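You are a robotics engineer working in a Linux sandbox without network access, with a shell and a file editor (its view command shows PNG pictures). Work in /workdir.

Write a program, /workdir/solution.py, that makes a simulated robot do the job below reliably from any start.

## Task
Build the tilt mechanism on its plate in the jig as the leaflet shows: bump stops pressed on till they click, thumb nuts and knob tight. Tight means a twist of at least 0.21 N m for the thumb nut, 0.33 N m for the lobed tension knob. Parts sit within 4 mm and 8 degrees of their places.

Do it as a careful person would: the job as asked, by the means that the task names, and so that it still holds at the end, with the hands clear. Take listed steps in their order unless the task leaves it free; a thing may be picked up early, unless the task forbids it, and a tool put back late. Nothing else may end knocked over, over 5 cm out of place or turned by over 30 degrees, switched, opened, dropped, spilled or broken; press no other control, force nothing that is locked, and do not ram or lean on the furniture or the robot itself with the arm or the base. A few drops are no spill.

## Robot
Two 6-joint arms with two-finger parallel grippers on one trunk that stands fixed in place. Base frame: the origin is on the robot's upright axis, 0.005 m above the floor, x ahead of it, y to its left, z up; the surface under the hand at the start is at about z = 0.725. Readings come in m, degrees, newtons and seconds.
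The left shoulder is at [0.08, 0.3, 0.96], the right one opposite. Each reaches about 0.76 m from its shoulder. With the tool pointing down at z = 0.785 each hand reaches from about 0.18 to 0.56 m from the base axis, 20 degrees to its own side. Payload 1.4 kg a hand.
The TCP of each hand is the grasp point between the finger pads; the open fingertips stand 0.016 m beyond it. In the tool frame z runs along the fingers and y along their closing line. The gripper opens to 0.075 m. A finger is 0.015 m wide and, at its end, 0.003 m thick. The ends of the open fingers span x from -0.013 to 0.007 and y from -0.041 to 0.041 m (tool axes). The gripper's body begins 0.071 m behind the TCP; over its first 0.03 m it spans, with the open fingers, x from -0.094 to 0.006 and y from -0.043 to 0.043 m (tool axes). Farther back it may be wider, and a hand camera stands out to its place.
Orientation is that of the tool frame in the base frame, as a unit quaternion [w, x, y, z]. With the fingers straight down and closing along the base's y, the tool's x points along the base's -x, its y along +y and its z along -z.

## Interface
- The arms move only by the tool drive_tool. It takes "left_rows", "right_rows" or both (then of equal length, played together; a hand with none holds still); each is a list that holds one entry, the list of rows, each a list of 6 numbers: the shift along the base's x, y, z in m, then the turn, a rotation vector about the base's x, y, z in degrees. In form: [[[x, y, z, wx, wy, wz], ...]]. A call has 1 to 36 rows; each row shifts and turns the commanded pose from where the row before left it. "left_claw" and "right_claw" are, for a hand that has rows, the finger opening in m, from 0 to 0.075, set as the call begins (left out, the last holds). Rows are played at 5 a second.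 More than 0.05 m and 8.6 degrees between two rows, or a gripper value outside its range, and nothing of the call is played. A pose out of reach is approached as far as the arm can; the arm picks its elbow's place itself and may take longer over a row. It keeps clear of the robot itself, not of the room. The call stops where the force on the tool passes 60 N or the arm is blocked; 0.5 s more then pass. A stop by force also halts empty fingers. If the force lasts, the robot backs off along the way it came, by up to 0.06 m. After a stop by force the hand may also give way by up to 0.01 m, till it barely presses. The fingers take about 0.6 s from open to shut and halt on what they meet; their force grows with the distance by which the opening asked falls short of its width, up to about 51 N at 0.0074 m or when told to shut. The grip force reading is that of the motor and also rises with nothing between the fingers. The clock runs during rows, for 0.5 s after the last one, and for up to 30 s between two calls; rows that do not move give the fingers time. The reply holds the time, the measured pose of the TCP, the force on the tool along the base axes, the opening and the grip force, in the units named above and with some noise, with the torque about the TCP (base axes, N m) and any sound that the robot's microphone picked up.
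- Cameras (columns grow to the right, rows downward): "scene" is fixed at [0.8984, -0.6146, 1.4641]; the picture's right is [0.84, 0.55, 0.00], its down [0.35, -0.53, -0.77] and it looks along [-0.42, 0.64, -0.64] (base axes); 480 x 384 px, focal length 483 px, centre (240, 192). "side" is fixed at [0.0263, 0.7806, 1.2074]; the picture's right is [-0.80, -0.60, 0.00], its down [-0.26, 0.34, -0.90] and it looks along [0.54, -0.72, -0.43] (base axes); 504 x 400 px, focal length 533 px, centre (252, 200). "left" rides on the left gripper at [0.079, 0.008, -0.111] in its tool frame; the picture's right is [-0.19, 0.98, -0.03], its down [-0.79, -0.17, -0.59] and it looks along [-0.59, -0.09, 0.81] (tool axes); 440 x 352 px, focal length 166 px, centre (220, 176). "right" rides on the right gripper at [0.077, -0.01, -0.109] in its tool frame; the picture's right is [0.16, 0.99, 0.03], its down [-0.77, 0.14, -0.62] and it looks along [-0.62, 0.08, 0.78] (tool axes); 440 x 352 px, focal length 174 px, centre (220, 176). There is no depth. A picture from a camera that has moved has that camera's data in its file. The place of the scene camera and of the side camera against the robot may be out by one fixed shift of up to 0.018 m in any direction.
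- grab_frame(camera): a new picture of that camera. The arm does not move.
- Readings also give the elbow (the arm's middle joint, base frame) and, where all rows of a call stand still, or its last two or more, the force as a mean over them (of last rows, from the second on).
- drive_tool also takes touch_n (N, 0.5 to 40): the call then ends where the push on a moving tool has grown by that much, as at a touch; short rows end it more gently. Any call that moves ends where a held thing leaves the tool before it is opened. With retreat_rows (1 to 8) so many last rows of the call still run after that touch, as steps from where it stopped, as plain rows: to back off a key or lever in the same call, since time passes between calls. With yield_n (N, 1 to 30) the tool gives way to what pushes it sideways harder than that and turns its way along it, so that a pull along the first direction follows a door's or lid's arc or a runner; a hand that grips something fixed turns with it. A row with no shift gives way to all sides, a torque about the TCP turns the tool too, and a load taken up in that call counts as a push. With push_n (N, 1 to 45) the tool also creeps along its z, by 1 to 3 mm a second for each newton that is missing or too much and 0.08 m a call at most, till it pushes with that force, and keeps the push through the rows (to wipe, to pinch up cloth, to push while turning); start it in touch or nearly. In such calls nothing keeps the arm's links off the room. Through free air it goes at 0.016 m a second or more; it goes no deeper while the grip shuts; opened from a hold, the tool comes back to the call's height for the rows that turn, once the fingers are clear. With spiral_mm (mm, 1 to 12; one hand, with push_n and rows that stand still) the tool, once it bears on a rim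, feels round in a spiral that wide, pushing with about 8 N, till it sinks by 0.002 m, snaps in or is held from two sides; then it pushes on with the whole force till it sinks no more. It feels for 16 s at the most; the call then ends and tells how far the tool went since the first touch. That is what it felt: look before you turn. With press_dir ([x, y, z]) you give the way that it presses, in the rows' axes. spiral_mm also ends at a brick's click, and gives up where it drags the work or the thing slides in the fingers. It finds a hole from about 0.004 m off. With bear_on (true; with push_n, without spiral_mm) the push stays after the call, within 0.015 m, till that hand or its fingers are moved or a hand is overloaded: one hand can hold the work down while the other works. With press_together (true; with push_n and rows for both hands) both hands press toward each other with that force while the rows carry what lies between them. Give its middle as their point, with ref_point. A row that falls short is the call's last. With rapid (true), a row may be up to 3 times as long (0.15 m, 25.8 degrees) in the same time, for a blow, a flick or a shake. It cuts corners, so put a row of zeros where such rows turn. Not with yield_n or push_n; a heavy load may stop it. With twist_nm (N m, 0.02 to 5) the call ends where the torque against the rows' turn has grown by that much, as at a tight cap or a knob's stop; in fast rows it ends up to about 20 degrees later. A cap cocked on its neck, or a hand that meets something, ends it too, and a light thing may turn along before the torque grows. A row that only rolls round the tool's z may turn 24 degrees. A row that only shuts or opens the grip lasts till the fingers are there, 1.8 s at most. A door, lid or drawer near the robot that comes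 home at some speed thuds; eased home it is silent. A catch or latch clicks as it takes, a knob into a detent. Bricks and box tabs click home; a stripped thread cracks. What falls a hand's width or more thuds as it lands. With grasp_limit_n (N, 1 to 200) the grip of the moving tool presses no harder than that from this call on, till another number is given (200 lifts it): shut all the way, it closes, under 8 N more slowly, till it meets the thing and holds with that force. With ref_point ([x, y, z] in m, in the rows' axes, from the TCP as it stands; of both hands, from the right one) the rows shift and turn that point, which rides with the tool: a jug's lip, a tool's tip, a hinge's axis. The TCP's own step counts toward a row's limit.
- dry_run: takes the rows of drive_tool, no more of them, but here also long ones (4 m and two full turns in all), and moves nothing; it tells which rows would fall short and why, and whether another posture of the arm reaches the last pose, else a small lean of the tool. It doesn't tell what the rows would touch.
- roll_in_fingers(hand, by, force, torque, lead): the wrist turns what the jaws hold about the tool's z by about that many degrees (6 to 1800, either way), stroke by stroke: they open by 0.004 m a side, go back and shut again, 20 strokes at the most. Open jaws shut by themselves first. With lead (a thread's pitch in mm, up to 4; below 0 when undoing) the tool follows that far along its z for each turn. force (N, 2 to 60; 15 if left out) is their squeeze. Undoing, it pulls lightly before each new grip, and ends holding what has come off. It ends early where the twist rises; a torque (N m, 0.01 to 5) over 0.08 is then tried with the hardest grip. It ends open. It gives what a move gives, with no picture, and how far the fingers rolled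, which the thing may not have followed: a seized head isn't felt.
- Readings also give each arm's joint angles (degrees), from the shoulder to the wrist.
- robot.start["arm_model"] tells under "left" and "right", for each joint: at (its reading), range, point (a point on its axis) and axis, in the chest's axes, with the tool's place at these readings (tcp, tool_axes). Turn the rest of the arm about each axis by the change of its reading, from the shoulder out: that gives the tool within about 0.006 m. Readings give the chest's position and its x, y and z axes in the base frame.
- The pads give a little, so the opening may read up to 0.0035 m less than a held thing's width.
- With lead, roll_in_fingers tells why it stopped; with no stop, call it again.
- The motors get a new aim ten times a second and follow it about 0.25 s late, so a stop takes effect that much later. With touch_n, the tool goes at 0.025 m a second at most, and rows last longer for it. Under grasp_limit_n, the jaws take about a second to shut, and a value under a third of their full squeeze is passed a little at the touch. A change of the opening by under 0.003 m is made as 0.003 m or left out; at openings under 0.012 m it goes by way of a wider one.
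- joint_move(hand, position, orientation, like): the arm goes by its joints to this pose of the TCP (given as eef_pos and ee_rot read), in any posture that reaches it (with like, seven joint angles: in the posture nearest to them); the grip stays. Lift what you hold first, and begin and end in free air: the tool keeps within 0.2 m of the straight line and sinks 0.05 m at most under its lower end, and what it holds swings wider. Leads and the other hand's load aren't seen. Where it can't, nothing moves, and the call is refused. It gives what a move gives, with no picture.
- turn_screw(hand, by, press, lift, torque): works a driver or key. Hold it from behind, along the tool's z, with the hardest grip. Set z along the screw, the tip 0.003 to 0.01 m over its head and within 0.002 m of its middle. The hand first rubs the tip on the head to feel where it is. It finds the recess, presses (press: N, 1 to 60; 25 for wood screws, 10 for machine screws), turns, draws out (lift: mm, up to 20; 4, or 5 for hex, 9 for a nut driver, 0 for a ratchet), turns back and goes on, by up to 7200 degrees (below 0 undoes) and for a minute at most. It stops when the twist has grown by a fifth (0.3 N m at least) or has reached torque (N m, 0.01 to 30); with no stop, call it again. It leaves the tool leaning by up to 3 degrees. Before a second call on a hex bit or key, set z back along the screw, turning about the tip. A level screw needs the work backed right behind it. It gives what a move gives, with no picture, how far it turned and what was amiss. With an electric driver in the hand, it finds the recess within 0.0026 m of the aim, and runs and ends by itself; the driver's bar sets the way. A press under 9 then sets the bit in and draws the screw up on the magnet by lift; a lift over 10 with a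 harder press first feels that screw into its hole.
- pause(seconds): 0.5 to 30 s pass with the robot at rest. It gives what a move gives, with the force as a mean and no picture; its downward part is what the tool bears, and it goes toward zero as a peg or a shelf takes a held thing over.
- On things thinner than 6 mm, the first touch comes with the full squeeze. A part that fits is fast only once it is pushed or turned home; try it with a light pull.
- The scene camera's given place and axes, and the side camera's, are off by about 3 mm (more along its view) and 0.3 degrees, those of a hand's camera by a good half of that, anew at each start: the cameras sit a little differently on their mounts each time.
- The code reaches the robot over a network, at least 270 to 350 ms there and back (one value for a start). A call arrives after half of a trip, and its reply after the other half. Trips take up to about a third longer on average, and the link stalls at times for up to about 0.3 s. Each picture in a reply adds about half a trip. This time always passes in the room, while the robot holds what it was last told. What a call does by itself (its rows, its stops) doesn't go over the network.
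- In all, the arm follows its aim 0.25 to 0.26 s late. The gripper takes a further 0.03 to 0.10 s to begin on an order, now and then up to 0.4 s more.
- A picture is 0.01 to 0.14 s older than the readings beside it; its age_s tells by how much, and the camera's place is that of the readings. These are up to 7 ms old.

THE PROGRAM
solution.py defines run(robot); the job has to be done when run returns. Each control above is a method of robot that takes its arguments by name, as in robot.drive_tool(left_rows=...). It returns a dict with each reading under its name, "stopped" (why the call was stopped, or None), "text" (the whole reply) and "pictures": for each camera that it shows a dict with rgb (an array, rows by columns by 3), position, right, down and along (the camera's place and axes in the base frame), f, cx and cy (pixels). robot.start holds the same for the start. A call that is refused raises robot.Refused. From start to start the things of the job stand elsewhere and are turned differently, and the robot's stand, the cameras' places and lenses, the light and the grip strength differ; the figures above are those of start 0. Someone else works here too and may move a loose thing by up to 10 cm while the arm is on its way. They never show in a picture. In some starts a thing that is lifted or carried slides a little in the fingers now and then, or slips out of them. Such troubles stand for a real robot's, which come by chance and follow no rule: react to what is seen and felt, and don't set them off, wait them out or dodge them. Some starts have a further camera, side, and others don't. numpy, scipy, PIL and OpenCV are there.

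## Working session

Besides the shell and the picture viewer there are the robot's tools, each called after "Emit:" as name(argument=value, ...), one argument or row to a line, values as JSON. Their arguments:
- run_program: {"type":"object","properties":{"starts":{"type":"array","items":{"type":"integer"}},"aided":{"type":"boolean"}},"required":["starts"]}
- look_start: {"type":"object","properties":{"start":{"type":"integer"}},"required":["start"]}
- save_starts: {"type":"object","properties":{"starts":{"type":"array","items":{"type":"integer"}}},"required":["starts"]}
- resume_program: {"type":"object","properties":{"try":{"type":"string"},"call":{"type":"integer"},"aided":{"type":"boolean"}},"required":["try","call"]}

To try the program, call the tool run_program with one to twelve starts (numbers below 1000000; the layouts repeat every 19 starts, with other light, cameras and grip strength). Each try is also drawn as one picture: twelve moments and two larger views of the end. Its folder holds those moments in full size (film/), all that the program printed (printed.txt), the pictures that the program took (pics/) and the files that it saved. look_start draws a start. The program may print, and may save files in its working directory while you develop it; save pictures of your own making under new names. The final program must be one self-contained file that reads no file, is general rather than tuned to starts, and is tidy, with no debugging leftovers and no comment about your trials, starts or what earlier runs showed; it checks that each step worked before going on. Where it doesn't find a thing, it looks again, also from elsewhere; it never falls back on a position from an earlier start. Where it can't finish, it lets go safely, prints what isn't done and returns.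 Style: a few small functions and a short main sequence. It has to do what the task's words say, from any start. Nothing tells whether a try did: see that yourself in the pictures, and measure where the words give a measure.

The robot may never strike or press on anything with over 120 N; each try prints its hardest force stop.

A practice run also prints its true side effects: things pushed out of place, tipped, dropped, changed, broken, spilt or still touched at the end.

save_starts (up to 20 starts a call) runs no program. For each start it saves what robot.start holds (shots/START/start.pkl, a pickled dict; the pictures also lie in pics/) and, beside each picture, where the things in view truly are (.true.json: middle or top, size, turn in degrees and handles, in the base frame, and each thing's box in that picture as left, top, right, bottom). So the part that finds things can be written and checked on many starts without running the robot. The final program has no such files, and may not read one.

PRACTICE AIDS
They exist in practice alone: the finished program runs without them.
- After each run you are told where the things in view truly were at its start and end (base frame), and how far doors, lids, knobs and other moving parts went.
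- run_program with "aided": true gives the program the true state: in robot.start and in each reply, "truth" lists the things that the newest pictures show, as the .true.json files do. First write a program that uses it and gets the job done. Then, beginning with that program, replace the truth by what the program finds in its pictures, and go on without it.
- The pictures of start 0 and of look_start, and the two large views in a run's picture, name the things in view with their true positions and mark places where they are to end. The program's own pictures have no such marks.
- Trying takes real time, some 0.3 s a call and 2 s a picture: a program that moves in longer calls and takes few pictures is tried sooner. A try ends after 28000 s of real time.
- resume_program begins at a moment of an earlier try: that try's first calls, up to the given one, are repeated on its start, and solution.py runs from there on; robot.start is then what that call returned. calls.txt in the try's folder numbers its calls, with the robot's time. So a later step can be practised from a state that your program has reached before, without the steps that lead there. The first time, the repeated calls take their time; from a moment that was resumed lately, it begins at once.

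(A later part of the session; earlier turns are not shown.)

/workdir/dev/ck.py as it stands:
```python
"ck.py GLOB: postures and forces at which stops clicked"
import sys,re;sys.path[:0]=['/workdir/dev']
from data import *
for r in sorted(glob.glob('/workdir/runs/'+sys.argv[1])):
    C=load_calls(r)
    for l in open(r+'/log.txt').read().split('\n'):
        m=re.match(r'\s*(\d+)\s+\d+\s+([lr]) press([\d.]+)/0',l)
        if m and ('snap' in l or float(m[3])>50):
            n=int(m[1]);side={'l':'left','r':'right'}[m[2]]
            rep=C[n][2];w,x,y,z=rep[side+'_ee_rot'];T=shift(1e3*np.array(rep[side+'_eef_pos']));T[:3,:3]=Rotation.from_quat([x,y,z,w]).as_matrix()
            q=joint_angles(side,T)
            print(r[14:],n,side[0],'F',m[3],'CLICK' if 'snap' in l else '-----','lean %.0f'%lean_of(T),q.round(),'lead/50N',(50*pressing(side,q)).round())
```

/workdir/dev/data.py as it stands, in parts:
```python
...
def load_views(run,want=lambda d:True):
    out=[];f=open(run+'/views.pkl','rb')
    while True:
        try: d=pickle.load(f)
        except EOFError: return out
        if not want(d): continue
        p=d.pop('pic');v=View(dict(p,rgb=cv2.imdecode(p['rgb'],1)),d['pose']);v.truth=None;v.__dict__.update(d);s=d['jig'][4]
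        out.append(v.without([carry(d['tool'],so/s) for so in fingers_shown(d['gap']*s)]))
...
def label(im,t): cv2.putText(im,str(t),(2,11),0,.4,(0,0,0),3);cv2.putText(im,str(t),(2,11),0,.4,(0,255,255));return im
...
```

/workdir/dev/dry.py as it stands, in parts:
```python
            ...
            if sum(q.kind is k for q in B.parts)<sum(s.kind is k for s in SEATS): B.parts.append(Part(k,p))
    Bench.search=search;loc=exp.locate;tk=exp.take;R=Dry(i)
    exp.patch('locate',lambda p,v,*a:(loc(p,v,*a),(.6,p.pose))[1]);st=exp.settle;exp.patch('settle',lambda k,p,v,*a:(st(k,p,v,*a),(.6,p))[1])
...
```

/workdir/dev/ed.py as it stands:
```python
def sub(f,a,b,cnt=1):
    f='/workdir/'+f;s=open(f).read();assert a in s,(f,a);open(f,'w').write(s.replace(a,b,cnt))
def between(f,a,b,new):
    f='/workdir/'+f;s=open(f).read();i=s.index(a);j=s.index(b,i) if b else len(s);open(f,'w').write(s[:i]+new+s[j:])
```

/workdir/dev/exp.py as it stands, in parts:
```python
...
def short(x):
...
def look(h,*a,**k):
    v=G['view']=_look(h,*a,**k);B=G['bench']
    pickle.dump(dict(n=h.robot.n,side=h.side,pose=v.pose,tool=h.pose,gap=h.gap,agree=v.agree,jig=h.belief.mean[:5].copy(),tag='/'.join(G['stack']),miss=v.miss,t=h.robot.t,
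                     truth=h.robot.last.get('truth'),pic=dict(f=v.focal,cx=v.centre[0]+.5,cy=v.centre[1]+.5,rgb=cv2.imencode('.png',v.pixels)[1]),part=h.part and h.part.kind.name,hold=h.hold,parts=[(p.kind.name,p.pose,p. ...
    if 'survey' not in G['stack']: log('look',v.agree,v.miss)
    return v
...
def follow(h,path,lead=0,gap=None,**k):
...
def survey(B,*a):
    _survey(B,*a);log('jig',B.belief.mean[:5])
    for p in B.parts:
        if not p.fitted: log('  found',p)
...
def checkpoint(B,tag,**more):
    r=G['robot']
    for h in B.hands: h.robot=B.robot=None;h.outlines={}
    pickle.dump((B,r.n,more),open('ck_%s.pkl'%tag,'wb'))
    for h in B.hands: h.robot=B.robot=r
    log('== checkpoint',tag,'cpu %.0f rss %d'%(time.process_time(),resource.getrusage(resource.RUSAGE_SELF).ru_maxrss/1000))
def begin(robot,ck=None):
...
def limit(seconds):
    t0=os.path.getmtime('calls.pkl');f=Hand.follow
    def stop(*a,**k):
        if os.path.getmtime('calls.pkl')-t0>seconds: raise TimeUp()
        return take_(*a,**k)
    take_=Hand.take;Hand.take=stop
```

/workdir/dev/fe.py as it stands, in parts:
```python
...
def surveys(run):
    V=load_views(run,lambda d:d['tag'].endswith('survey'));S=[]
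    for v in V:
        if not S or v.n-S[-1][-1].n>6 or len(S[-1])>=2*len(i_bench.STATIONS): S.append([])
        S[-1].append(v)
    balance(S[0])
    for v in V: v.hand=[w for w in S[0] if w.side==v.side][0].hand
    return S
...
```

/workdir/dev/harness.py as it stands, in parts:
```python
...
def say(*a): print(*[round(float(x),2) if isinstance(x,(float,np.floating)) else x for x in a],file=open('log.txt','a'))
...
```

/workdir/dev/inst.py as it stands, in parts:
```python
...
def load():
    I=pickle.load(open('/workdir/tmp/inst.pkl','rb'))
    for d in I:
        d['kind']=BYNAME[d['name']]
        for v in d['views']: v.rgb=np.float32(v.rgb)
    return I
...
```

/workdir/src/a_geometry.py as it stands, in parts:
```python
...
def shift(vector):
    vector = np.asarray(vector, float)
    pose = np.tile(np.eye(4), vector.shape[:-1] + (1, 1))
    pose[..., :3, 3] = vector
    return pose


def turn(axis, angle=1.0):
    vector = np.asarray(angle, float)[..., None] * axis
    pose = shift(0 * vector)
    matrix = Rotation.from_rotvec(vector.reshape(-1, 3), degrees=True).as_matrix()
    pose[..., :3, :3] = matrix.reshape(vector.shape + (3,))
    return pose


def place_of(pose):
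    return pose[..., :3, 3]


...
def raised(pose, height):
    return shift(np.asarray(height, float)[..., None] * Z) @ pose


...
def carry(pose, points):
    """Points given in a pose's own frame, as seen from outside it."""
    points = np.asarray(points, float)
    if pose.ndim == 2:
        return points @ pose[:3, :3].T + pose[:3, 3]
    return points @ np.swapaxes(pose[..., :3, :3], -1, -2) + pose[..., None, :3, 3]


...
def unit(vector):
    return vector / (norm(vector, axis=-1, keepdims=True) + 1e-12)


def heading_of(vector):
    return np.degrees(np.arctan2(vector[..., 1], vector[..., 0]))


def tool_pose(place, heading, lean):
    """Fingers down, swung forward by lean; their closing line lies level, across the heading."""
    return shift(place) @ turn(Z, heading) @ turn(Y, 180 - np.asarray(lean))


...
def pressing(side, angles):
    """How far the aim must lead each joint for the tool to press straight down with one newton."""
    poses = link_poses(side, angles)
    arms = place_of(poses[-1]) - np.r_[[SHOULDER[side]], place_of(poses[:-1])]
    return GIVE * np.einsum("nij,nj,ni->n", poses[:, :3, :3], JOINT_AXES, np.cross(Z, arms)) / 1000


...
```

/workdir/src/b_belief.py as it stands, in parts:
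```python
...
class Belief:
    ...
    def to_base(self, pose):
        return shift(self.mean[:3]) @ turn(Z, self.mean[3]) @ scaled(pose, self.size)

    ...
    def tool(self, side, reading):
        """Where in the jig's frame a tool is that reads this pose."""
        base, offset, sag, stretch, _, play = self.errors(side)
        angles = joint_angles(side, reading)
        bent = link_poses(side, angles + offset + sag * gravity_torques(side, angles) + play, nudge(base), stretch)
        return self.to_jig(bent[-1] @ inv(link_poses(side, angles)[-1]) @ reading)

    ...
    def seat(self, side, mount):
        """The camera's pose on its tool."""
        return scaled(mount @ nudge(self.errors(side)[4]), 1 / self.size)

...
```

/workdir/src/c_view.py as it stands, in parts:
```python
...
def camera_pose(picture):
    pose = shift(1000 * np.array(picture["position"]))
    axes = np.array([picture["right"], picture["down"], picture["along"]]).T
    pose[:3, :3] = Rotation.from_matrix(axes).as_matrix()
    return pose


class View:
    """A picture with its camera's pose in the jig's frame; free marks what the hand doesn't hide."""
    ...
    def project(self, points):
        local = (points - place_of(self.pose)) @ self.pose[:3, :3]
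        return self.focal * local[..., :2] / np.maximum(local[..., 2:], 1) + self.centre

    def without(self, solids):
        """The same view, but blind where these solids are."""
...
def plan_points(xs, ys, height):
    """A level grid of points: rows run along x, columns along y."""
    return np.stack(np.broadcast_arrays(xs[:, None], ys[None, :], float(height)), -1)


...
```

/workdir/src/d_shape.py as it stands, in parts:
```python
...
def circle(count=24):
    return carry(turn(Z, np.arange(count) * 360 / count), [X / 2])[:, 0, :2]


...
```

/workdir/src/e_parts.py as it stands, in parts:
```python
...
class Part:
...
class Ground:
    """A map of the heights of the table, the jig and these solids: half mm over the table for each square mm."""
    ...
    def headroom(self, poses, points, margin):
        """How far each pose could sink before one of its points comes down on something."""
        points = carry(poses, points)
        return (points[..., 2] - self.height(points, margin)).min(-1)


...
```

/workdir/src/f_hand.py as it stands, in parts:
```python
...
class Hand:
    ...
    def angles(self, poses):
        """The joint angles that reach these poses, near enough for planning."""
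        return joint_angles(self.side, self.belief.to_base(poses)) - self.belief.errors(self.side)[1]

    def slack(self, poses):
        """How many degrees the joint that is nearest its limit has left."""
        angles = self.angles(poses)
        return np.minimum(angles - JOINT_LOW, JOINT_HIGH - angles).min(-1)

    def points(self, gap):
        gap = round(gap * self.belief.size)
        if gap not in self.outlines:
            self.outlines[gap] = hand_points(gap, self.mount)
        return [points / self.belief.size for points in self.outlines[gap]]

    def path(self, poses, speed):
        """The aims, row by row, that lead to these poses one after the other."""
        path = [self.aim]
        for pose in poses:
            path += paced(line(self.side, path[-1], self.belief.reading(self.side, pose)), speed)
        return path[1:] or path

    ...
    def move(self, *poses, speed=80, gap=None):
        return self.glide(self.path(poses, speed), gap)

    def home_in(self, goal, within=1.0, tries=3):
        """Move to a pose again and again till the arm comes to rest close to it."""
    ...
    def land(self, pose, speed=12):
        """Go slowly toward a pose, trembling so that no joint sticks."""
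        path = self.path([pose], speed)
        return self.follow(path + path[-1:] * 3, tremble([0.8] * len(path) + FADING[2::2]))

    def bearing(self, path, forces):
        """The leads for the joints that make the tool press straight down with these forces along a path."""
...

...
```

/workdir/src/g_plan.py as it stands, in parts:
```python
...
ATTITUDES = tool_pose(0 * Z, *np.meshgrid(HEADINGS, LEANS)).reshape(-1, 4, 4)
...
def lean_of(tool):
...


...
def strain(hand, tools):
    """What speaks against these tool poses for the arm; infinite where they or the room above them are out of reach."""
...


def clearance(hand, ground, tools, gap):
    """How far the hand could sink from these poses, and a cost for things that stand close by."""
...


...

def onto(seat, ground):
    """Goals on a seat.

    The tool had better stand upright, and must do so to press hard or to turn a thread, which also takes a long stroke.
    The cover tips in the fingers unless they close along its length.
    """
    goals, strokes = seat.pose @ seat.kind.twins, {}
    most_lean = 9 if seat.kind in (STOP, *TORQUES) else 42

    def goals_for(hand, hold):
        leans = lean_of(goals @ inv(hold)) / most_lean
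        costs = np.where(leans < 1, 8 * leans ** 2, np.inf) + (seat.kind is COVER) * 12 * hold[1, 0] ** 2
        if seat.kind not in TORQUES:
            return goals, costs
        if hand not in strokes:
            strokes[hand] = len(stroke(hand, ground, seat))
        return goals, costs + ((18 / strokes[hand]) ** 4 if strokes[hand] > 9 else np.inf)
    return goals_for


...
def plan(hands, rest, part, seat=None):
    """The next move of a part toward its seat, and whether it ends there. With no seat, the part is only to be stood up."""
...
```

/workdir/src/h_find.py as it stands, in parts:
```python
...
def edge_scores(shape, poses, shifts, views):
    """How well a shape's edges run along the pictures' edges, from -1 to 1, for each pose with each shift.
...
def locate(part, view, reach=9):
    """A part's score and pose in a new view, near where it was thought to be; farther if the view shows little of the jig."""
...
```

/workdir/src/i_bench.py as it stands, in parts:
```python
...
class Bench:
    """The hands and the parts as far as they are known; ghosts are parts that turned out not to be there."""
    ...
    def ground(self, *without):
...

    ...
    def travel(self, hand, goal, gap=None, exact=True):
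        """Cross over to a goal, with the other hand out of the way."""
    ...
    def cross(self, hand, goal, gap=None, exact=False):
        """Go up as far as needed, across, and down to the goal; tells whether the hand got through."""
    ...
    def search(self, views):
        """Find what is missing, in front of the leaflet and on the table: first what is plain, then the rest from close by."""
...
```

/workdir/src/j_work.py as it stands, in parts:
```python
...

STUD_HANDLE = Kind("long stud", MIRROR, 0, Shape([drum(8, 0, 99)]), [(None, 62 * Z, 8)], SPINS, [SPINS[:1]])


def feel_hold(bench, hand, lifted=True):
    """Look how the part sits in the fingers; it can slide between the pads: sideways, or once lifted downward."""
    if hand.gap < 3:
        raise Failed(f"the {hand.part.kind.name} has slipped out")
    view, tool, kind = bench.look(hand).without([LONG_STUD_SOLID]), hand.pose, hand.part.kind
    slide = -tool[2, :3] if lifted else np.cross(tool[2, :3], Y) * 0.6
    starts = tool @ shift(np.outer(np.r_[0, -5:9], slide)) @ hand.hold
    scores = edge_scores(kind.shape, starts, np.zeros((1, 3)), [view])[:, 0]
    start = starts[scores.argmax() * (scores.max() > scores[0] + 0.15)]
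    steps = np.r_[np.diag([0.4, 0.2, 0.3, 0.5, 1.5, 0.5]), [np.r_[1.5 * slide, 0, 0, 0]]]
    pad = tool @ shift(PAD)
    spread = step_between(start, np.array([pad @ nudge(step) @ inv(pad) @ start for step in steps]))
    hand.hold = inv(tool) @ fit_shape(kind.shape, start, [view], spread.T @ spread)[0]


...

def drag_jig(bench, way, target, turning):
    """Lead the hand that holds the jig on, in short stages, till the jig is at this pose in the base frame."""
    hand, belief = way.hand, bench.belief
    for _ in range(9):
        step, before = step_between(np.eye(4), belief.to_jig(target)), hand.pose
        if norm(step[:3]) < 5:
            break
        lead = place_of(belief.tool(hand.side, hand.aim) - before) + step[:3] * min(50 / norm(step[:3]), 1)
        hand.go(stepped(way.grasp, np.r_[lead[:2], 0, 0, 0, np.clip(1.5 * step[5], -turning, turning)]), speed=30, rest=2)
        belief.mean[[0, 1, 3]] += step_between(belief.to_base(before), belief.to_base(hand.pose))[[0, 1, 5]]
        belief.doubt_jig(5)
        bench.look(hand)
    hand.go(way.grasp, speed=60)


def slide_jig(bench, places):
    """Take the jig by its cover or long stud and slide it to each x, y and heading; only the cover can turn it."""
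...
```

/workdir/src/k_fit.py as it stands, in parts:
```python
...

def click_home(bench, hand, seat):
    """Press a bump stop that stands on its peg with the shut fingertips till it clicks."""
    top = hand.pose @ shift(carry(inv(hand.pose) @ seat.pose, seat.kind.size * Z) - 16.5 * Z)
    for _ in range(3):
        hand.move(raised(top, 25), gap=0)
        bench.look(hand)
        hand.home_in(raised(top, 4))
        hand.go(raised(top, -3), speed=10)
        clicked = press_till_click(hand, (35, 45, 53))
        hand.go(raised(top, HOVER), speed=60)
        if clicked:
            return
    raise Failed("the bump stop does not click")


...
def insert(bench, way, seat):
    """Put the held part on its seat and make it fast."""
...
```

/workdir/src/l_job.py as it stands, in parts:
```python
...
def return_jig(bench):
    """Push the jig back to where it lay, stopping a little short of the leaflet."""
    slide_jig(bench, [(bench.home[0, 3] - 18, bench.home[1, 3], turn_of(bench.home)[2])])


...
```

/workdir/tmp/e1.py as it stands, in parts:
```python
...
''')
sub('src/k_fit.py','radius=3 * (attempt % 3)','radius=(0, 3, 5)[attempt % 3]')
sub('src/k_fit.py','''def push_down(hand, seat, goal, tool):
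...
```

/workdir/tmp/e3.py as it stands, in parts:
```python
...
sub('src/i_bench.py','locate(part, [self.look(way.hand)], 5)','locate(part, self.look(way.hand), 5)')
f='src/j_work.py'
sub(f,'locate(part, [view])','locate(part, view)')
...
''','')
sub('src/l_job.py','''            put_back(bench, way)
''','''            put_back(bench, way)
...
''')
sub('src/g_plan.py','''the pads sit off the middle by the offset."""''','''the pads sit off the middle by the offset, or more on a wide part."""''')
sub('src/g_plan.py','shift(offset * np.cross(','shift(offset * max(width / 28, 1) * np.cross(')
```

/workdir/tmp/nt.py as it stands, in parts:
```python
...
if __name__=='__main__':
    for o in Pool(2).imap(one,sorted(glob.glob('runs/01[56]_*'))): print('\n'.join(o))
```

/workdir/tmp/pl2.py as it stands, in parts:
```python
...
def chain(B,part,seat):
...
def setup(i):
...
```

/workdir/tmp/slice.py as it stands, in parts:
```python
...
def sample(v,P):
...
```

View /workdir/tmp/a.png

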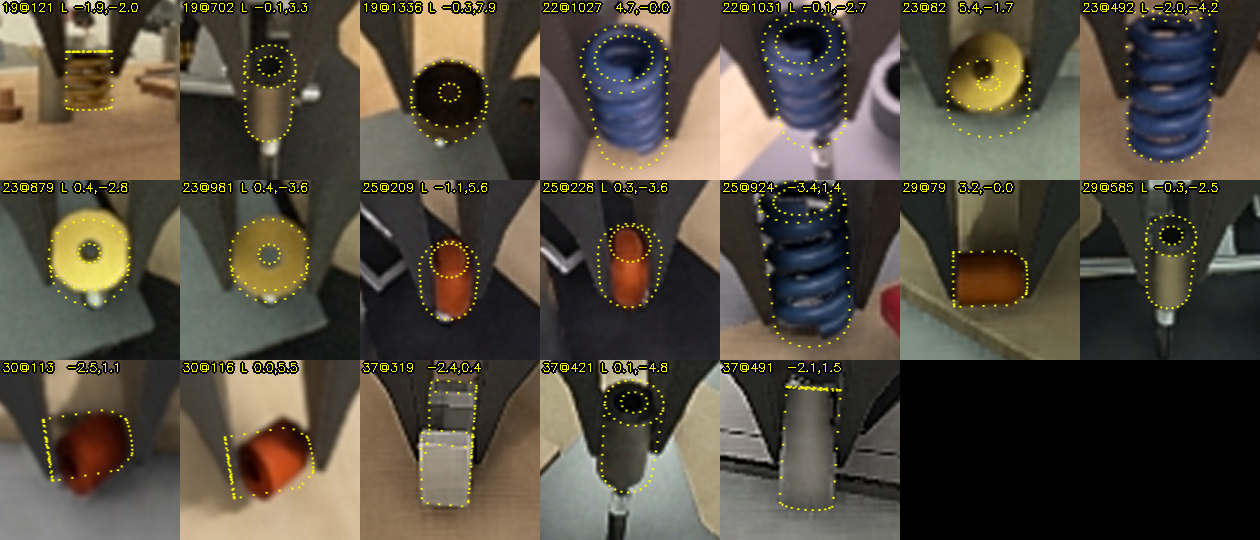

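```bash
cd /workdir && cat > tmp/fh2.py <<'E'
import sys,re;sys.path[:0]=['dev','src']
from data import *
for r in sorted(glob.glob('runs/01[56]_*')):
    for v in load_views(r,lambda d:d['tag'].endswith('feel_hold')):
        lifted='take' not in v.tag;kind=BYNAME[v.part];tool=v.tool
        slide = -tool[2, :3] if lifted else np.cross(tool[2, :3], Y) * 0.6
        A=np.r_[0, -5:9];starts = tool @ shift(np.outer(A, slide)) @ v.hold
        s = edge_scores(kind.shape, starts, np.zeros((1, 3)), [v.without([LONG_STUD_SOLID])])[:, 0]
        if s.max()>s[0]+.15: print('%s@%d %s %s %.2f->%.2f at %d'%(r[14:],v.n,kind.name.split()[-1],'L'*lifted,s[0],s.max(),A[s.argmax()]),end=' | ')
E
python3 tmp/fh2.py; echo; python3 dev/ck.py '016_*' | cut -c1-200 | head -30
```

```text
1@65 nut  0.16->0.55 at -3 | 12@101 nut  0.36->0.58 at -2 | 12@273 stop L -0.01->0.24 at 2 | 12@293 stop L 0.24->0.48 at -4 | 12@934 nut  0.13->0.59 at -3 | 12@1081 spring L 0.36->0.57 at 3 | 13@634 sleeve  0.18->0.40 at -3 | 2@83 nut L 0.13->0.28 at -5 | 2@324 pin L 0.34->0.60 at -2 | 35@163 nut  0.31->0.57 at -4 | 35@166 nut L 0.32->0.52 at 4 | 36@350 sleeve  0.21->0.39 at -2 | 5@518 sleeve L 0.15->0.38 at -2 | 5@979 spring L 0.44->0.65 at 2 | 9@148 nut  0.24->0.57 at 5 | 9@425 bush  0.35->0.54 at -2 | 9@521 sleeve L 0.04->0.37 at -3 | 19@121 spring L 0.29->0.49 at -3 | 19@557 spring  0.10->0.30 at -2 | 19@702 sleeve L 0.12->0.46 at 3 | 19@1336 nut L 0.19->0.51 at 7 | 19@1491 nut  0.23->0.50 at -3 | 22@474 sleeve  0.51->0.69 at -2 | 22@1027 spring  0.27->0.51 at 8 | 22@1031 spring L 0.16->0.33 at -2 | 23@82 nut  -0.01->0.20 at 8 | 23@492 spring L 0.34->0.50 at -5 | 23@879 nut L 0.31->0.49 at -4 | 23@981 nut L 0.30->0.52 at -3 | 23@1252 nut L 0.04->0.20 at 3 | 25@61 nut  0.36->0.60 at -2 | 25@209 stop L 0.10->0.29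 at 7 | 25@228 stop L 0.21->0.37 at -3 | 25@313 bush L 0.54->0.69 at -1 | 25@381 spring L 0.29->0.44 at -1 | 25@424 sleeve L 0.23->0.62 at -2 | 25@924 spring  0.26->0.44 at -5 | 26@554 sleeve L 0.31->0.61 at -3 | 27@150 stop  0.03->0.24 at 2 | 29@79 stop  0.23->0.44 at 6 | 29@585 sleeve L 0.03->0.35 at -2 | 30@113 stop  0.17->0.35 at -4 | 30@116 stop L 0.22->0.41 at 5 | 30@363 bush L 0.61->0.77 at -1 | 30@586 nut  0.34->0.54 at -3 | 32@369 bush  0.46->0.64 at -3 | 32@568 bush  0.37->0.75 at 3 | 32@585 bush  0.16->0.66 at -5 | 32@632 spring  0.21->0.38 at 2 | 32@910 nut  0.35->0.55 at -3 | 37@319 bush  0.38->0.79 at -5 | 37@421 sleeve L 0.12->0.35 at -5 | 37@491 sleeve  -0.01->0.16 at -5 | 37@494 sleeve L 0.19->0.36 at 1 | 
016_start19 353 r F 45 CLICK lean 2 [33. 62. 57. 61. -2. 15.] lead/50N [  0.  16.   7. -11.   5.  -0.]
016_start19 386 l F 53 ----- lean 14 [-60.  52.  78.  46. -13.  94.] lead/50N [ 0. 16.  9.  5. 21. -1.]
016_start19 394 l F 53 ----- lean 14 [-60.  52.  78.  46. -13.  94.] lead/50N [ 0. 16.  9.  5. 21. -1.]
016_start19 402 l F 53 ----- lean 14 [-60.  52.  78.  46. -13.  94.] lead/50N [ 0. 16.  9.  5. 21. -1.]
016_start19 434 r F 53 ----- lean 11 [ 50.  43.  96.  43.  10. -86.] lead/50N [  0.  14.   7.  -3. -19.  -0.]
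016_start19 442 r F 53 ----- lean 10 [ 50.  43.  96.  42.  10. -86.] lead/50N [  0.  14.   7.  -2. -19.  -0.]
016_start19 450 r F 53 ----- lean 10 [ 50.  43.  96.  43.  10. -86.] lead/50N [  0.  14.   7.  -3. -19.  -0.]
016_start19 482 l F 45 CLICK lean 4 [-56.  52.  75.  49.  -1.  92.] lead/50N [ 0. 17.  9.  5. 12. -1.]
016_start22 285 l F 6 CLICK lean 3 [-40.  70.  45.  63.  -0. -45.] lead/50N [ 0. 17.  8. -5. -8.  0.]
016_start22 308 r F 6 CLICK lean 2 [ 48.  44.  96.  39.   0. -85.] lead/50N [  0.  14.   7.   1. -12.   0.]
016_start23 258 l F 53 ----- lean 11 [-34.  65.  53.  63.  11. -82.] lead/50N [  0.  17.   9.  -2. -20.   0.]
016_start23 268 l F 53 ----- lean 11 [-34.  64.  55.  62.  11. -82.] lead/50N [  0.  17.   9.  -2. -20.   0.]
016_start23 277 l F 53 ----- lean 11 [-34.  64.  55.  61.  11. -82.] lead/50N [  0.  17.   9.  -1. -20.   0.]
016_start23 303 r F 22 CLICK lean 4 [33. 56. 71. 50.  1. 42.] lead/50N [ 0. 16.  8. -5.  7. -0.]
016_start23 338 r F 53 ----- lean 8 [ 52.  47.  86.  49.   8. -71.] lead/50N [  0.  14.   7.  -5. -17.   0.]
016_start23 347 r F 53 ----- lean 8 [ 52.  47.  86.  49.   8. -71.] lead/50N [  0.  14.   7.  -5. -17.   0.]
016_start23 355 r F 53 ----- lean 8 [ 52.  47.  86.  48.   8. -71.] lead/50N [  0.  14.   7.  -5. -17.   0.]
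016_start23 385 r F 35 CLICK lean 3 [ 49.  44.  89.  45.   3. -71.] lead/50N [  0.  14.   8.  -2. -13.   0.]
016_start25 245 l F 10 CLICK lean 9 [-36.  64.  56.  59.   8. -79.] lead/50N [  0.  17.   9.  -1. -18.   1.]
016_start25 269 l F 10 CLICK lean 3 [-55.  48.  85.  45.  -2.  97.] lead/50N [ 0. 16.  9.  4. 13. -0.]
016_start26 291 r F 6 CLICK lean 3 [35. 59. 68. 51.  1. 40.] lead/50N [ 0. 16.  8. -6.  6. -0.]
016_start26 312 r F 6 CLICK lean 4 [ 51.  47.  92.  40.   3. -71.] lead/50N [  0.  14.   7.  -2. -14.   0.]
016_start27 252 r F 6 CLICK lean 2 [31. 57. 69. 57.  1. 54.] lead/50N [ 0. 15.  7. -9.  9.  0.]
016_start27 284 l F 22 CLICK lean 3 [-54.  46.  87.  43.   0.  99.] lead/50N [ 0. 15.  9.  5. 11. -1.]
016_start29 315 r F 6 CLICK lean 3 [35. 62. 60. 56.  0. 29.] lead/50N [ 0. 16.  8. -7.  6. -0.]
016_start29 340 l F 6 CLICK lean 3 [-51.  55.  72.  53.   3.  75.] lead/50N [ 0. 16.  8. -4.  9.  0.]
016_start30 230 l F 6 CLICK lean 5 [-39.  68.  47.  60.  -1. -50.] lead/50N [ 0. 17.  9. -2. -8.  1.]
016_start30 255 l F 22 CLICK lean 3 [-54.  52.  80.  46.   0.  97.] lead/50N [ 0. 16.  9.  5. 11. -1.]
016_start32 324 r F 6 CLICK lean 1 [33. 56. 72. 52.  1. 50.] lead/50N [ 0. 15.  7. -7.  8.  0.]
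016_start32 356 r F 10 CLICK lean 1 [ 49.  45.  94.  41.   1. -71.] lead/50N [  0.  14.   7.  -3. -12.   0.]
```

```bash
cd /workdir && python3 - <<'E'
import sys;sys.path.insert(0,'dev')
from ed import *
sub('src/j_work.py','(scores.max() > scores[0] + 0.15)','(scores.max() > max(scores[0] + 0.15, 0.3))')
sub('src/g_plan.py','must do so to press hard or to turn a thread,','must do so to turn a thread,')
sub('src/g_plan.py','seat.kind in (STOP, *TORQUES)','seat.kind in TORQUES')
between('src/k_fit.py','def click_home','        bench.look(hand)\n        hand.home_in(raised(top, 4))','''def click_home(bench, hand, part, seat):
    """Press a bump stop that stands on its peg with the shut fingertips till it clicks."""
    top = poke(hand, bench.ground(part), carry(seat.pose, seat.kind.size * Z))
    for _ in range(3):
        bench.travel(hand, raised(top, 25), gap=0)
''')
sub('src/k_fit.py','click_home(bench, hand, seat)\n    part','click_home(bench, hand, part, seat)\n    part')
sub('src/g_plan.py','def onto(','''def poke(hand, ground, place):
    """A nearly upright pose with the shut fingertips on this place, in which a hard push loads the wrist least."""
    tools = shift(place) @ ATTITUDES[lean_of(ATTITUDES) < 5] @ shift(-16.5 * Z)
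    loads = np.array([np.abs(pressing(hand.side, angles)[3:]).max() for angles in hand.angles(tools)])
    room, crowd = clearance(hand, ground, tools, 0)
    return tools[np.argmin(strain(hand, tools) + crowd + np.maximum(-room, 0) + 20 * loads)]


def onto(''')
E
cat > tmp/pk.py <<'E'
import sys;sys.path[:0]=['tmp']
from pl2 import *
for hd in (-16,0,15):
    B=setup(0);B.belief.mean[3]=hd
    for k in (0,1):
        if k: q=Part(STOP,SEATS[0].pose);B.parts.append(q)
        for h in B.hands:
            T=poke(h,B.ground(),carry(SEATS[k].pose,STOP.size*Z));a=h.angles(T);print(hd,k,h.side,'lean %.0f hd %.0f'%(lean_of(T),heading_of(T[:3,1])-90),a.round(),(50*pressing(h.side,a)).round(),np.round(clearance(h,B.ground(),T,0),1))
E
python3 tmp/pk.py; (timeout 500 python3 dev/dry.py 13 >tmp/d13.txt 2>&1 &  timeout 500 python3 dev/dry.py 4 > tmp/d4.txt 2>&1; wait); for i in 13 4; do head -3 tmp/d$i.txt; grep -c FAILED tmp/dry_start$i/log.txt; tail -3 tmp/dry_start$i/log.txt | cut -c1-150; grep -E "> take +Way.*(knob|cover)|> drag" tmp/dry_start$i/log.txt | sed -E 's/ +/ /g'| cut -c1-150; done
```

```text
1
                       ~~~~~~~~~~^^^^^^
TypeError: 'NoneType' object is not subscriptable

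1
                       ~~~~~~~~~~^^^^^^
TypeError: 'NoneType' object is not subscriptable
Traceback (most recent call last):
  File "/workdir/tmp/pk.py", line 2, in <module>
    from pl2 import *
  File "/workdir/tmp/pl2.py", line 3, in <module>
    import exp
  File "/workdir/dev/exp.py", line 5, in <module>
    MODS=[importlib.import_module(os.path.basename(f)[:-3]) for f in sorted(glob.glob('/workdir/src/*.py'))]
          ~~~~~~~~~~~~~~~~~~~~~~~^^^^^^^^^^^^^^^^^^^^^^^^^^
  File "/workdir/src/a_geometry.py", line 11, in <module>
    from scipy.ndimage import gaussian_filter1d
  File "/workdir/tmp/nt.py", line 2, in <module>
    from data import *
  File "/workdir/dev/data.py", line 3, in <module>
    from h_find import *
  File "/workdir/src/h_find.py", line 1, in <module>
    from g_plan import *
  File "/workdir/src/g_plan.py", line 1, in <module>
    from f_hand import *
  File "/workdir/src/f_hand.py", line 1, in <module>
    from e_parts import *
  File "/workdir/src/e_parts.py", line 1, in <module>
    from d_shape import *
  File "/workdir/src/d_shape.py", line 1, in <module>
    from c_view import *
  File "/workdir/src/c_view.py", line 106, in <module>
    JIG_OUTLINE = jig_outline()
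  File "/workdir/src/c_view.py", line 102, in jig_outline
    for t in np.linspace(*span, int(norm(b - a) * abs(span[1] - span[0]) / gap) + 1)]
                                    ^^^^
NameError: name 'norm' is not defined
```

```bash
cd /workdir && mv tmp/nt.py tmp/nuttilt.py && python3 - <<'E'
import sys;sys.path.insert(0,'dev')
from ed import *
sub('src/l_job.py','''    slide_jig(bench, [(bench.home''','''    if bench.home is not None:
        slide_jig(bench, [(bench.home''')
sub('dev/dry.py',"    Bench.search=search;","    lk=Bench.look\n    def look(B,h):\n        v=lk(B,h);v.agree=99;return v\n    Bench.look=look\n    Bench.search=search;")
E
python3 tmp/pk.py 2>&1 | tail -12; (timeout 500 python3 dev/dry.py 13 >tmp/d13.txt 2>&1 &  timeout 500 python3 dev/dry.py 4 > tmp/d4.txt 2>&1; wait); for i in 13 4; do head -3 tmp/d$i.txt; grep -c FAILED tmp/dry_start$i/log.txt; tail -3 tmp/dry_start$i/log.txt | cut -c1-150; grep -E "> take +Way.*(knob|cover)|> drag" tmp/dry_start$i/log.txt | sed -E 's/ +/ /g'| cut -c1-150; done
```

```text
-16 0 left lean 4 hd 12 [-41.  67.  45.  64.  -2. -37.] [ 0. 17.  8. -6. -5.  0.] [9.5 0. ]
-16 0 right lean 4 hd 12 [34. 53. 73. 51.  2. 38.] [ 0. 15.  8. -6.  5. -0.] [9.5 0. ]
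-16 1 left lean 4 hd -72 [-49.  52.  75.  50.   2.  38.] [ 0. 15.  8. -6.  5. -0.] [9.5 1.5]
-16 1 right lean 4 hd -204 [ 47.  41.  95.  44.  -4. -93.] [ 0. 14.  8.  0. -9.  0.] [9.5 0. ]
0 0 left lean 4 hd 0 [-40.  68.  44.  65.  -3. -40.] [ 0. 17.  8. -6. -5. -0.] [9.6 0. ]
0 0 right lean 4 hd 0 [34. 56. 67. 54.  2. 34.] [ 0. 16.  8. -6.  5. -0.] [9.6 0. ]
0 1 left lean 4 hd -144 [-51.  50.  79.  52.   4.  93.] [ 0. 16.  8.  0.  9. -0.] [9.6 0. ]
0 1 right lean 4 hd 84 [ 44.  45.  87.  44.  -3. -40.] [ 0. 14.  7. -5. -6.  0.] [9.5 1.5]
15 0 left lean 4 hd -12 [-38.  68.  44.  65.  -3. -41.] [ 0. 17.  8. -5. -6.  0.] [9.5 0. ]
15 0 right lean 4 hd -24 [34. 58. 63. 56.  3. 43.] [ 0. 16.  8. -5.  6.  0.] [9.5 0. ]
15 1 left lean 4 hd -144 [-51.  54.  71.  54.   4.  78.] [ 0. 16.  8. -1.  8. -0.] [9.6 0. ]
15 1 right lean 4 hd 72 [ 43.  45.  87.  45.  -3. -44.] [ 0. 14.  7. -5. -6. -0.] [9.5 1.5]
0
 989  2107    l go 1r [-2.5 36.5 97.2] err [ 0. -0.  0.  0. -0. -0.] F [-1. -1.  0.] gap 77.6   
 990  2107   look 0 [ 0.  0.  0. -0. -0. -0.]
 991  2112 l cross 18r [-245.4  544.3  196.6] err [-0.  0. -0. -0. -0.  0.] F [-1. -1.  0.] gap 77.6   
 181 314 > drag_jig Way(right c1.7 w8 at[ -2. -33. 70.] lean16 hd24) [372. 0. 738.7] t0.0 0
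 190 331 > drag_jig Way(right c1.7 w8 at[ -2. -33. 70.] lean16 hd24) [398. 0. 738.7] t0.0 0
 572 1101 > take Way(right c2.9 w38 at[ 15. -268. 37.] lean-4 hd-12 ->[ 0. 4. 34.] t0) cover[ 11.3 -240.2 27.4] t0 h-173 s1.00
 911 1912 > take Way(right c4.6 w43 at[ 365. -314. 10.] lean56 hd2 ->[ -80. -186. 1.] t4) knob[ 372.4 -314.2 1.8] t5 h2 s1.00
 929 1947 > take Way(right c0.1 w43 at[ -80. -185. 19.] lean-0 hd-264 ->[ 0. -32. 86.] t0) knob[ -79.9 -185. 16. ] t0 h96 s0.60
 978 2088 > drag_jig Way(left c1.1 w38 at[-3. 36. 57.] lean40 hd-60) [509.6 -98.8 738.7] t0.0 13
0
 840  1852    l go 1r [-1.3 36.  97.8] err [ 0.   0.   0.1 -0.  -0.  -0. ] F [ 0.  1. -0.] gap 76.4   
 841  1852   look 0 [0. 0. 0. 0. 0. 0.]
 842  1857 l cross 17r [-236.5  457.6  193.6] err [-0.  0. -0. -0. -0. -0.] F [ 0.  1. -0.] gap 76.4   
 145 269 > drag_jig Way(right c1.8 w8 at[ -2. -34. 70.] lean20 hd36) [398. 0. 743.] t0.0 0
 533 1050 > take Way(right c2.9 w38 at[ -11. -281. 37.] lean-4 hd-12 ->[ 0. 4. 34.] t0) cover[ -15. -252.6 27. ] t0 h-173 s1.00
 780 1690 > take Way(right c1.2 w43 at[ 175. -243. 20.] lean-2 hd-254 ->[ 0. -32. 86.] t0) knob[ 175.1 -242.8 17.1] t2 h46 s1.00
 829 1835 > drag_jig Way(left c0.7 w38 at[-1. 36. 58.] lean32 hd-72) [502. -19. 743.] t0.0 13
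```

```bash
cd /workdir && cat > tmp/kn.py <<'E'
import sys;sys.path[:0]=['tmp']
from pl2 import *
import fe
B,n,_=pickle.load(open('runs/016_start32/ck_s17.pkl','rb'))
S=fe.surveys('runs/016_start32');B.confirms=lambda p:False;B.search(S[-1])
k=[p for p in B.parts if p.kind is KNOB][0];print(short(k),[norm((k.middle-h.shoulder)[:2])*B.belief.size for h in B.hands],place_of(B.belief.to_base(k.pose)))
print(chain(B,k,SEATS[-1]))
E
timeout 500 python3 tmp/kn.py 2>&1 | tail -5
```

```text
knob[ 484.4 -279.5    4.6] t180 h-128 s0.95 [np.float64(995.391648110928), np.float64(749.6732379038502)] [ 807.55 -357.37  757.55]
(['NONE'], 0.40129661560058594)
```

Emit:
save_starts(
  starts=[32,51,70,89,24,43,62,81,21,40,59,78,27,46,65,84,28,47,66,85],
)

```text
shots/32: start.pkl, pics/000_scene.true.json, pics/000_right.true.json, pics/000_left.true.json, pics/000_side.true.json
shots/51: start.pkl, pics/000_scene.true.json, pics/000_right.true.json, pics/000_left.true.json, pics/000_side.true.json
shots/70: start.pkl, pics/000_scene.true.json, pics/000_right.true.json, pics/000_left.true.json, pics/000_side.true.json
shots/89: start.pkl, pics/000_scene.true.json, pics/000_right.true.json, pics/000_left.true.json, pics/000_side.true.json
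shots/24: start.pkl, pics/000_scene.true.json, pics/000_right.true.json, pics/000_left.true.json, pics/000_side.true.json
shots/43: start.pkl, pics/000_scene.true.json, pics/000_right.true.json, pics/000_left.true.json, pics/000_side.true.json
shots/62: start.pkl, pics/000_scene.true.json, pics/000_right.true.json, pics/000_left.true.json, pics/000_side.true.json
shots/81: start.pkl, pics/000_scene.true.json, pics/000_right.true.json, pics/000_left.true.json, pics/000_side.true.json
shots/21: start.pkl, pics/000_scene.true.json, pics/000_right.true.json, pics/000_left.true.json, pics/000_side.true.json
shots/40: start.pkl, pics/000_scene.true.json, pics/000_right.true.json, pics/000_left.true.json, pics/000_side.true.json
shots/59: start.pkl, pics/000_scene.true.json, pics/000_right.true.json, pics/000_left.true.json, pics/000_side.true.json
shots/78: start.pkl, pics/000_scene.true.json, pics/000_right.true.json, pics/000_left.true.json, pics/000_side.true.json
shots/27: start.pkl, pics/000_scene.true.json, pics/000_right.true.json, pics/000_left.true.json, pics/000_side.true.json
shots/46: start.pkl, pics/000_scene.true.json, pics/000_right.true.json, pics/000_left.true.json, pics/000_side.true.json
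shots/65: start.pkl, pics/000_scene.true.json, pics/000_right.true.json, pics/000_left.true.json, pics/000_side.true.json
shots/84: start.pkl, pics/000_scene.true.json, pics/000_right.true.json, pics/000_left.true.json, pics/000_side.true.json
shots/28: start.pkl, pics/000_scene.true.json, pics/000_right.true.json, pics/000_left.true.json, pics/000_side.true.json
shots/47: start.pkl, pics/000_scene.true.json, pics/000_right.true.json, pics/000_left.true.json, pics/000_side.true.json
shots/66: start.pkl, pics/000_scene.true.json, pics/000_right.true.json, pics/000_left.true.json, pics/000_side.true.json
shots/85: start.pkl, pics/000_scene.true.json, pics/000_right.true.json, pics/000_left.true.json, pics/000_side.true.json
```

```bash
cd /workdir
grep -h -E "found +knob" runs/01[0-6]_start{13,32,5,24,2,21}/log.txt 2>/dev/null | sed -E 's/ +/ /g' | cut -c1-90 | head -20; ls shots/32 shots/32/pics
```

```text
 62 132 found knob[ 251.8 -264.4 2. ] t1 h3 s0.84
 117 246 found knob[ 252. -264. 1.7] t1 h0 s0.85
 272 555 found knob[ 435.5 -325.3 3.7] t1 h20 s0.75
 608 1339 found knob[ 434.3 -325.1 3.7] t1 h35 s0.67
1267 3065 found knob[ 404. -356.7 1.4] t1 h3 s0.86
1393 3284 found knob[ 398.5 -365.1 2.2] t1 h-2 s0.86
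1516 3496 found knob[ 393.5 -370.2 2.4] t1 h60 s0.83
 66 136 found knob[ 274.3 -271.5 4.7] t178 h-141 s0.95
 130 267 found knob[ 273.8 -271.3 4.8] t178 h-142 s0.97
 54 93 found knob[ 223. -269.3 10. ] t89 h-175 s0.77
 173 329 found knob[ 327.1 -240.2 10.2] t90 h-173 s0.80
 54 84 found knob[ 222.6 -270.1 10. ] t89 h-178 s0.76
 208 428 found knob[ 335.3 -199.8 9.4] t90 h-171 s0.76
 56 108 found knob[ 179.5 -267.5 16.7] t2 h6 s0.89
 211 418 found knob[ 180. -266.2 16.6] t2 h7 s0.86
 54 82 found knob[ 179.7 -266.9 16.8] t1 h6 s0.86
 262 507 found knob[ 222.5 -284.7 10.3] t88 h169 s0.76
shots/32:
pics
start.pkl

shots/32/pics:
000_left.json
000_left.png
000_left.true.json
000_right.json
000_right.png
000_right.true.json
000_scene.json
000_scene.png
000_scene.true.json
000_side.json
000_side.png
000_side.true.json
```

```bash
cd /workdir && cat > tmp/ks.py <<'E'
import sys;sys.path[:0]=['dev','src']
from data import *
ims=[]
for i in map(int,sys.argv[1:]):
    s=pickle.load(open(f'shots/{i}/start.pkl','rb'))['pictures']['scene'];v=View(s,camera_pose(s))
    P=plan_points(np.arange(860,610,-1.),np.arange(-190,-440,-1.),752)
    im=np.uint8(sample(v.rgb,v.project(P),cv2.INTER_CUBIC).clip(0,255))[...,::-1].copy()
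    for r in (690,720): cv2.circle(im,(110,800),r,(0,255,0),1)
    ims.append(label(im,i))
ims+=[0*ims[0]]*(-len(ims)%5);cv2.imwrite('tmp/a.png',np.vstack([np.hstack(ims[i:i+5]) for i in range(0,len(ims),5)]))
E
python3 tmp/ks.py 13 32 51 70 89 5 24 43 62 81 2 21 40 59 78
```

```text
(no output)
```

View /workdir/tmp/a.png

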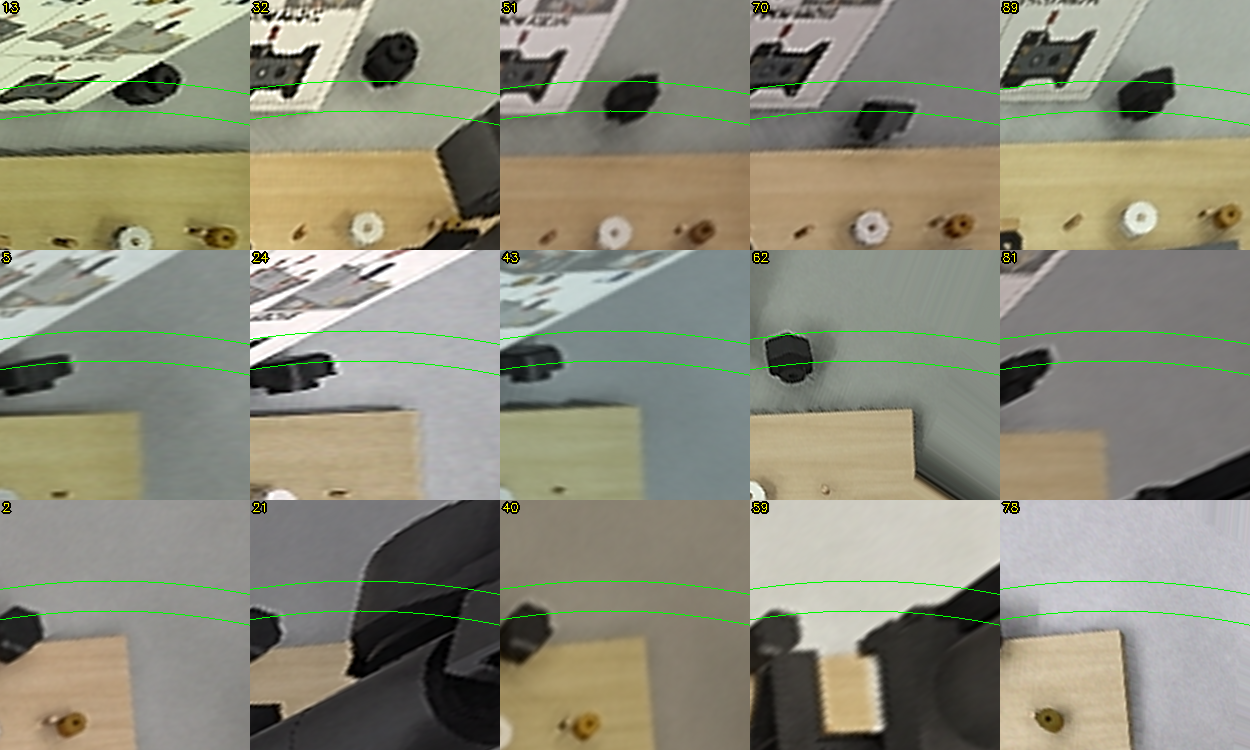

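```bash
cd /workdir && python3 - <<'E'
import sys;sys.path.insert(0,'dev')
from ed import *
sub('src/j_work.py','def drag_jig(','''def rake_in(bench, part):
    """Lay the shut fingers on a part that is too far off to grip, and draw it nearer; tells whether there was a way to."""
    hand = min(bench.hands, key=lambda hand: norm(part.middle - hand.shoulder))
    outward = (part.middle - hand.shoulder) * [1, 1, 0]
    tools = np.array([tool_pose(part.middle + beyond * unit(outward), heading_of(outward) - roll / 9, lean) @ turn(Z, roll)
                      for beyond in (-2, -7, -12, -17) for lean in range(56, 76, 2) for roll in (90, -90)])
    tools = raised(tools, -Ground(part.solids).headroom(tools, hand.points(0)[0], 0))
    tools = tools[(hand.slack(tools) > 0) & (clearance(hand, bench.ground(part), tools, 0)[0] > 0)]
    if norm(outward) < FAR or not len(tools):
        return False
    before = part.middle
    bench.travel(hand, raised(tools[0], 30), gap=0)
    part.pose = locate(part, bench.look(hand))[1]
    start = shift((part.middle - before) * [1, 1, 0]) @ tools[0]
    end = shift(-90 * unit(outward)) @ start
    hand.home_in(raised(start, 10), 3)
    hand.land(raised(start, -5))
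    path = hand.path([start, end], 25)
    hand.follow(path, hand.bearing(path, LIGHT))
    hand.move(raised(end, 60))
    bench.stale = True
    return True


def drag_jig(''')
sub('src/j_work.py','STUD_HANDLE = ','FAR = 660\nSTUD_HANDLE = ')
E
cat > tmp/kn2.py <<'E'
import sys;sys.path[:0]=['tmp']
from pl2 import *
B,n,_=pickle.load(open('runs/016_start32/ck_s17.pkl','rb'))
hand=B.hands[1];part=Part(KNOB,shift([484.4,-279.5,20])@ON_HEAD);outward = (part.middle - hand.shoulder) * [1, 1, 0]
for sw in (-14,-10,0,10,14):
  for roll in (90,-90):
    P=[(b,l) for b in (8,3,-2, -7, -12, -17) for l in range(56, 80, 2)]
    tools = np.array([tool_pose(part.middle + beyond * unit(outward), heading_of(outward) +sw, lean) @ turn(Z, roll) for beyond,lean in P])
    tools = raised(tools, -Ground(part.solids).headroom(tools, hand.points(0)[0], 0));c=clearance(hand, B.ground(part), tools, 0)[0]
    ok=np.flatnonzero((hand.slack(tools) > 0)&(c>0))
    print(sw,roll,[(P[i],hand.angles(tools[i]).round(),c[i].round(),tools[i,2,3].round()) for i in ok[:1]])
E
python3 tmp/kn2.py
```

```text
-14 90 [((3, 68), array([-4., 97., 24., -8., 14., 98.]), np.float64(23.0), np.float64(28.0))]
-14 -90 []
-10 90 [((3, 70), array([ -5.,  97.,  25., -12.,   9.,  96.]), np.float64(20.0), np.float64(28.0))]
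-10 -90 [((-17, 70), array([  4.,  97.,  25., -12.,  17., -81.]), np.float64(21.0), np.float64(29.0))]
0 90 [((-2, 72), array([ -7.,  99.,  23., -14.,  -3.,  92.]), np.float64(17.0), np.float64(28.0))]
0 -90 [((-2, 72), array([  1.,  99.,  23., -14.,   5., -85.]), np.float64(17.0), np.float64(28.0))]
10 90 [((-17, 70), array([-10.,  97.,  25., -12., -14.,  87.]), np.float64(21.0), np.float64(29.0))]
10 -90 [((3, 70), array([ -2.,  97.,  25., -12.,  -7., -90.]), np.float64(20.0), np.float64(28.0))]
14 90 []
14 -90 [((3, 68), array([ -3.,  97.,  24.,  -8., -11., -92.]), np.float64(23.0), np.float64(28.0))]
```

```bash
cd /workdir && python3 - <<'E'
import sys;sys.path.insert(0,'dev')
from ed import *
sub('src/j_work.py','roll / 9','roll / 6')
sub('src/j_work.py','(-2, -7, -12, -17)','range(5, -20, -5)')
E
cat > solution.py <<'E'
import sys;sys.path.insert(0,'/workdir/dev')
from exp import *
def run(robot):
    B=begin(robot);limit(2500)
    try:
        Bench.confirms=lambda B,p:False
        B.survey();slide_jig(B,[WORK_PLACE]);B.survey();checkpoint(B,'pulled')
        k=[p for p in B.parts if p.kind is KNOB][0]
        say('r',norm((k.middle-B.hands[1].shoulder)[:2])*B.belief.size)
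        plan(B.hands,B.ground(k),k,SEATS[-1])
        rake_in(B,k);B.look(B.hands[1])
        B.survey()
        k=[p for p in B.parts if p.kind is KNOB][0]
        say('r',norm((k.middle-B.hands[1].shoulder)[:2])*B.belief.size)
    except BaseException: say(traceback.format_exc())
E
```

```text
(no output)
```

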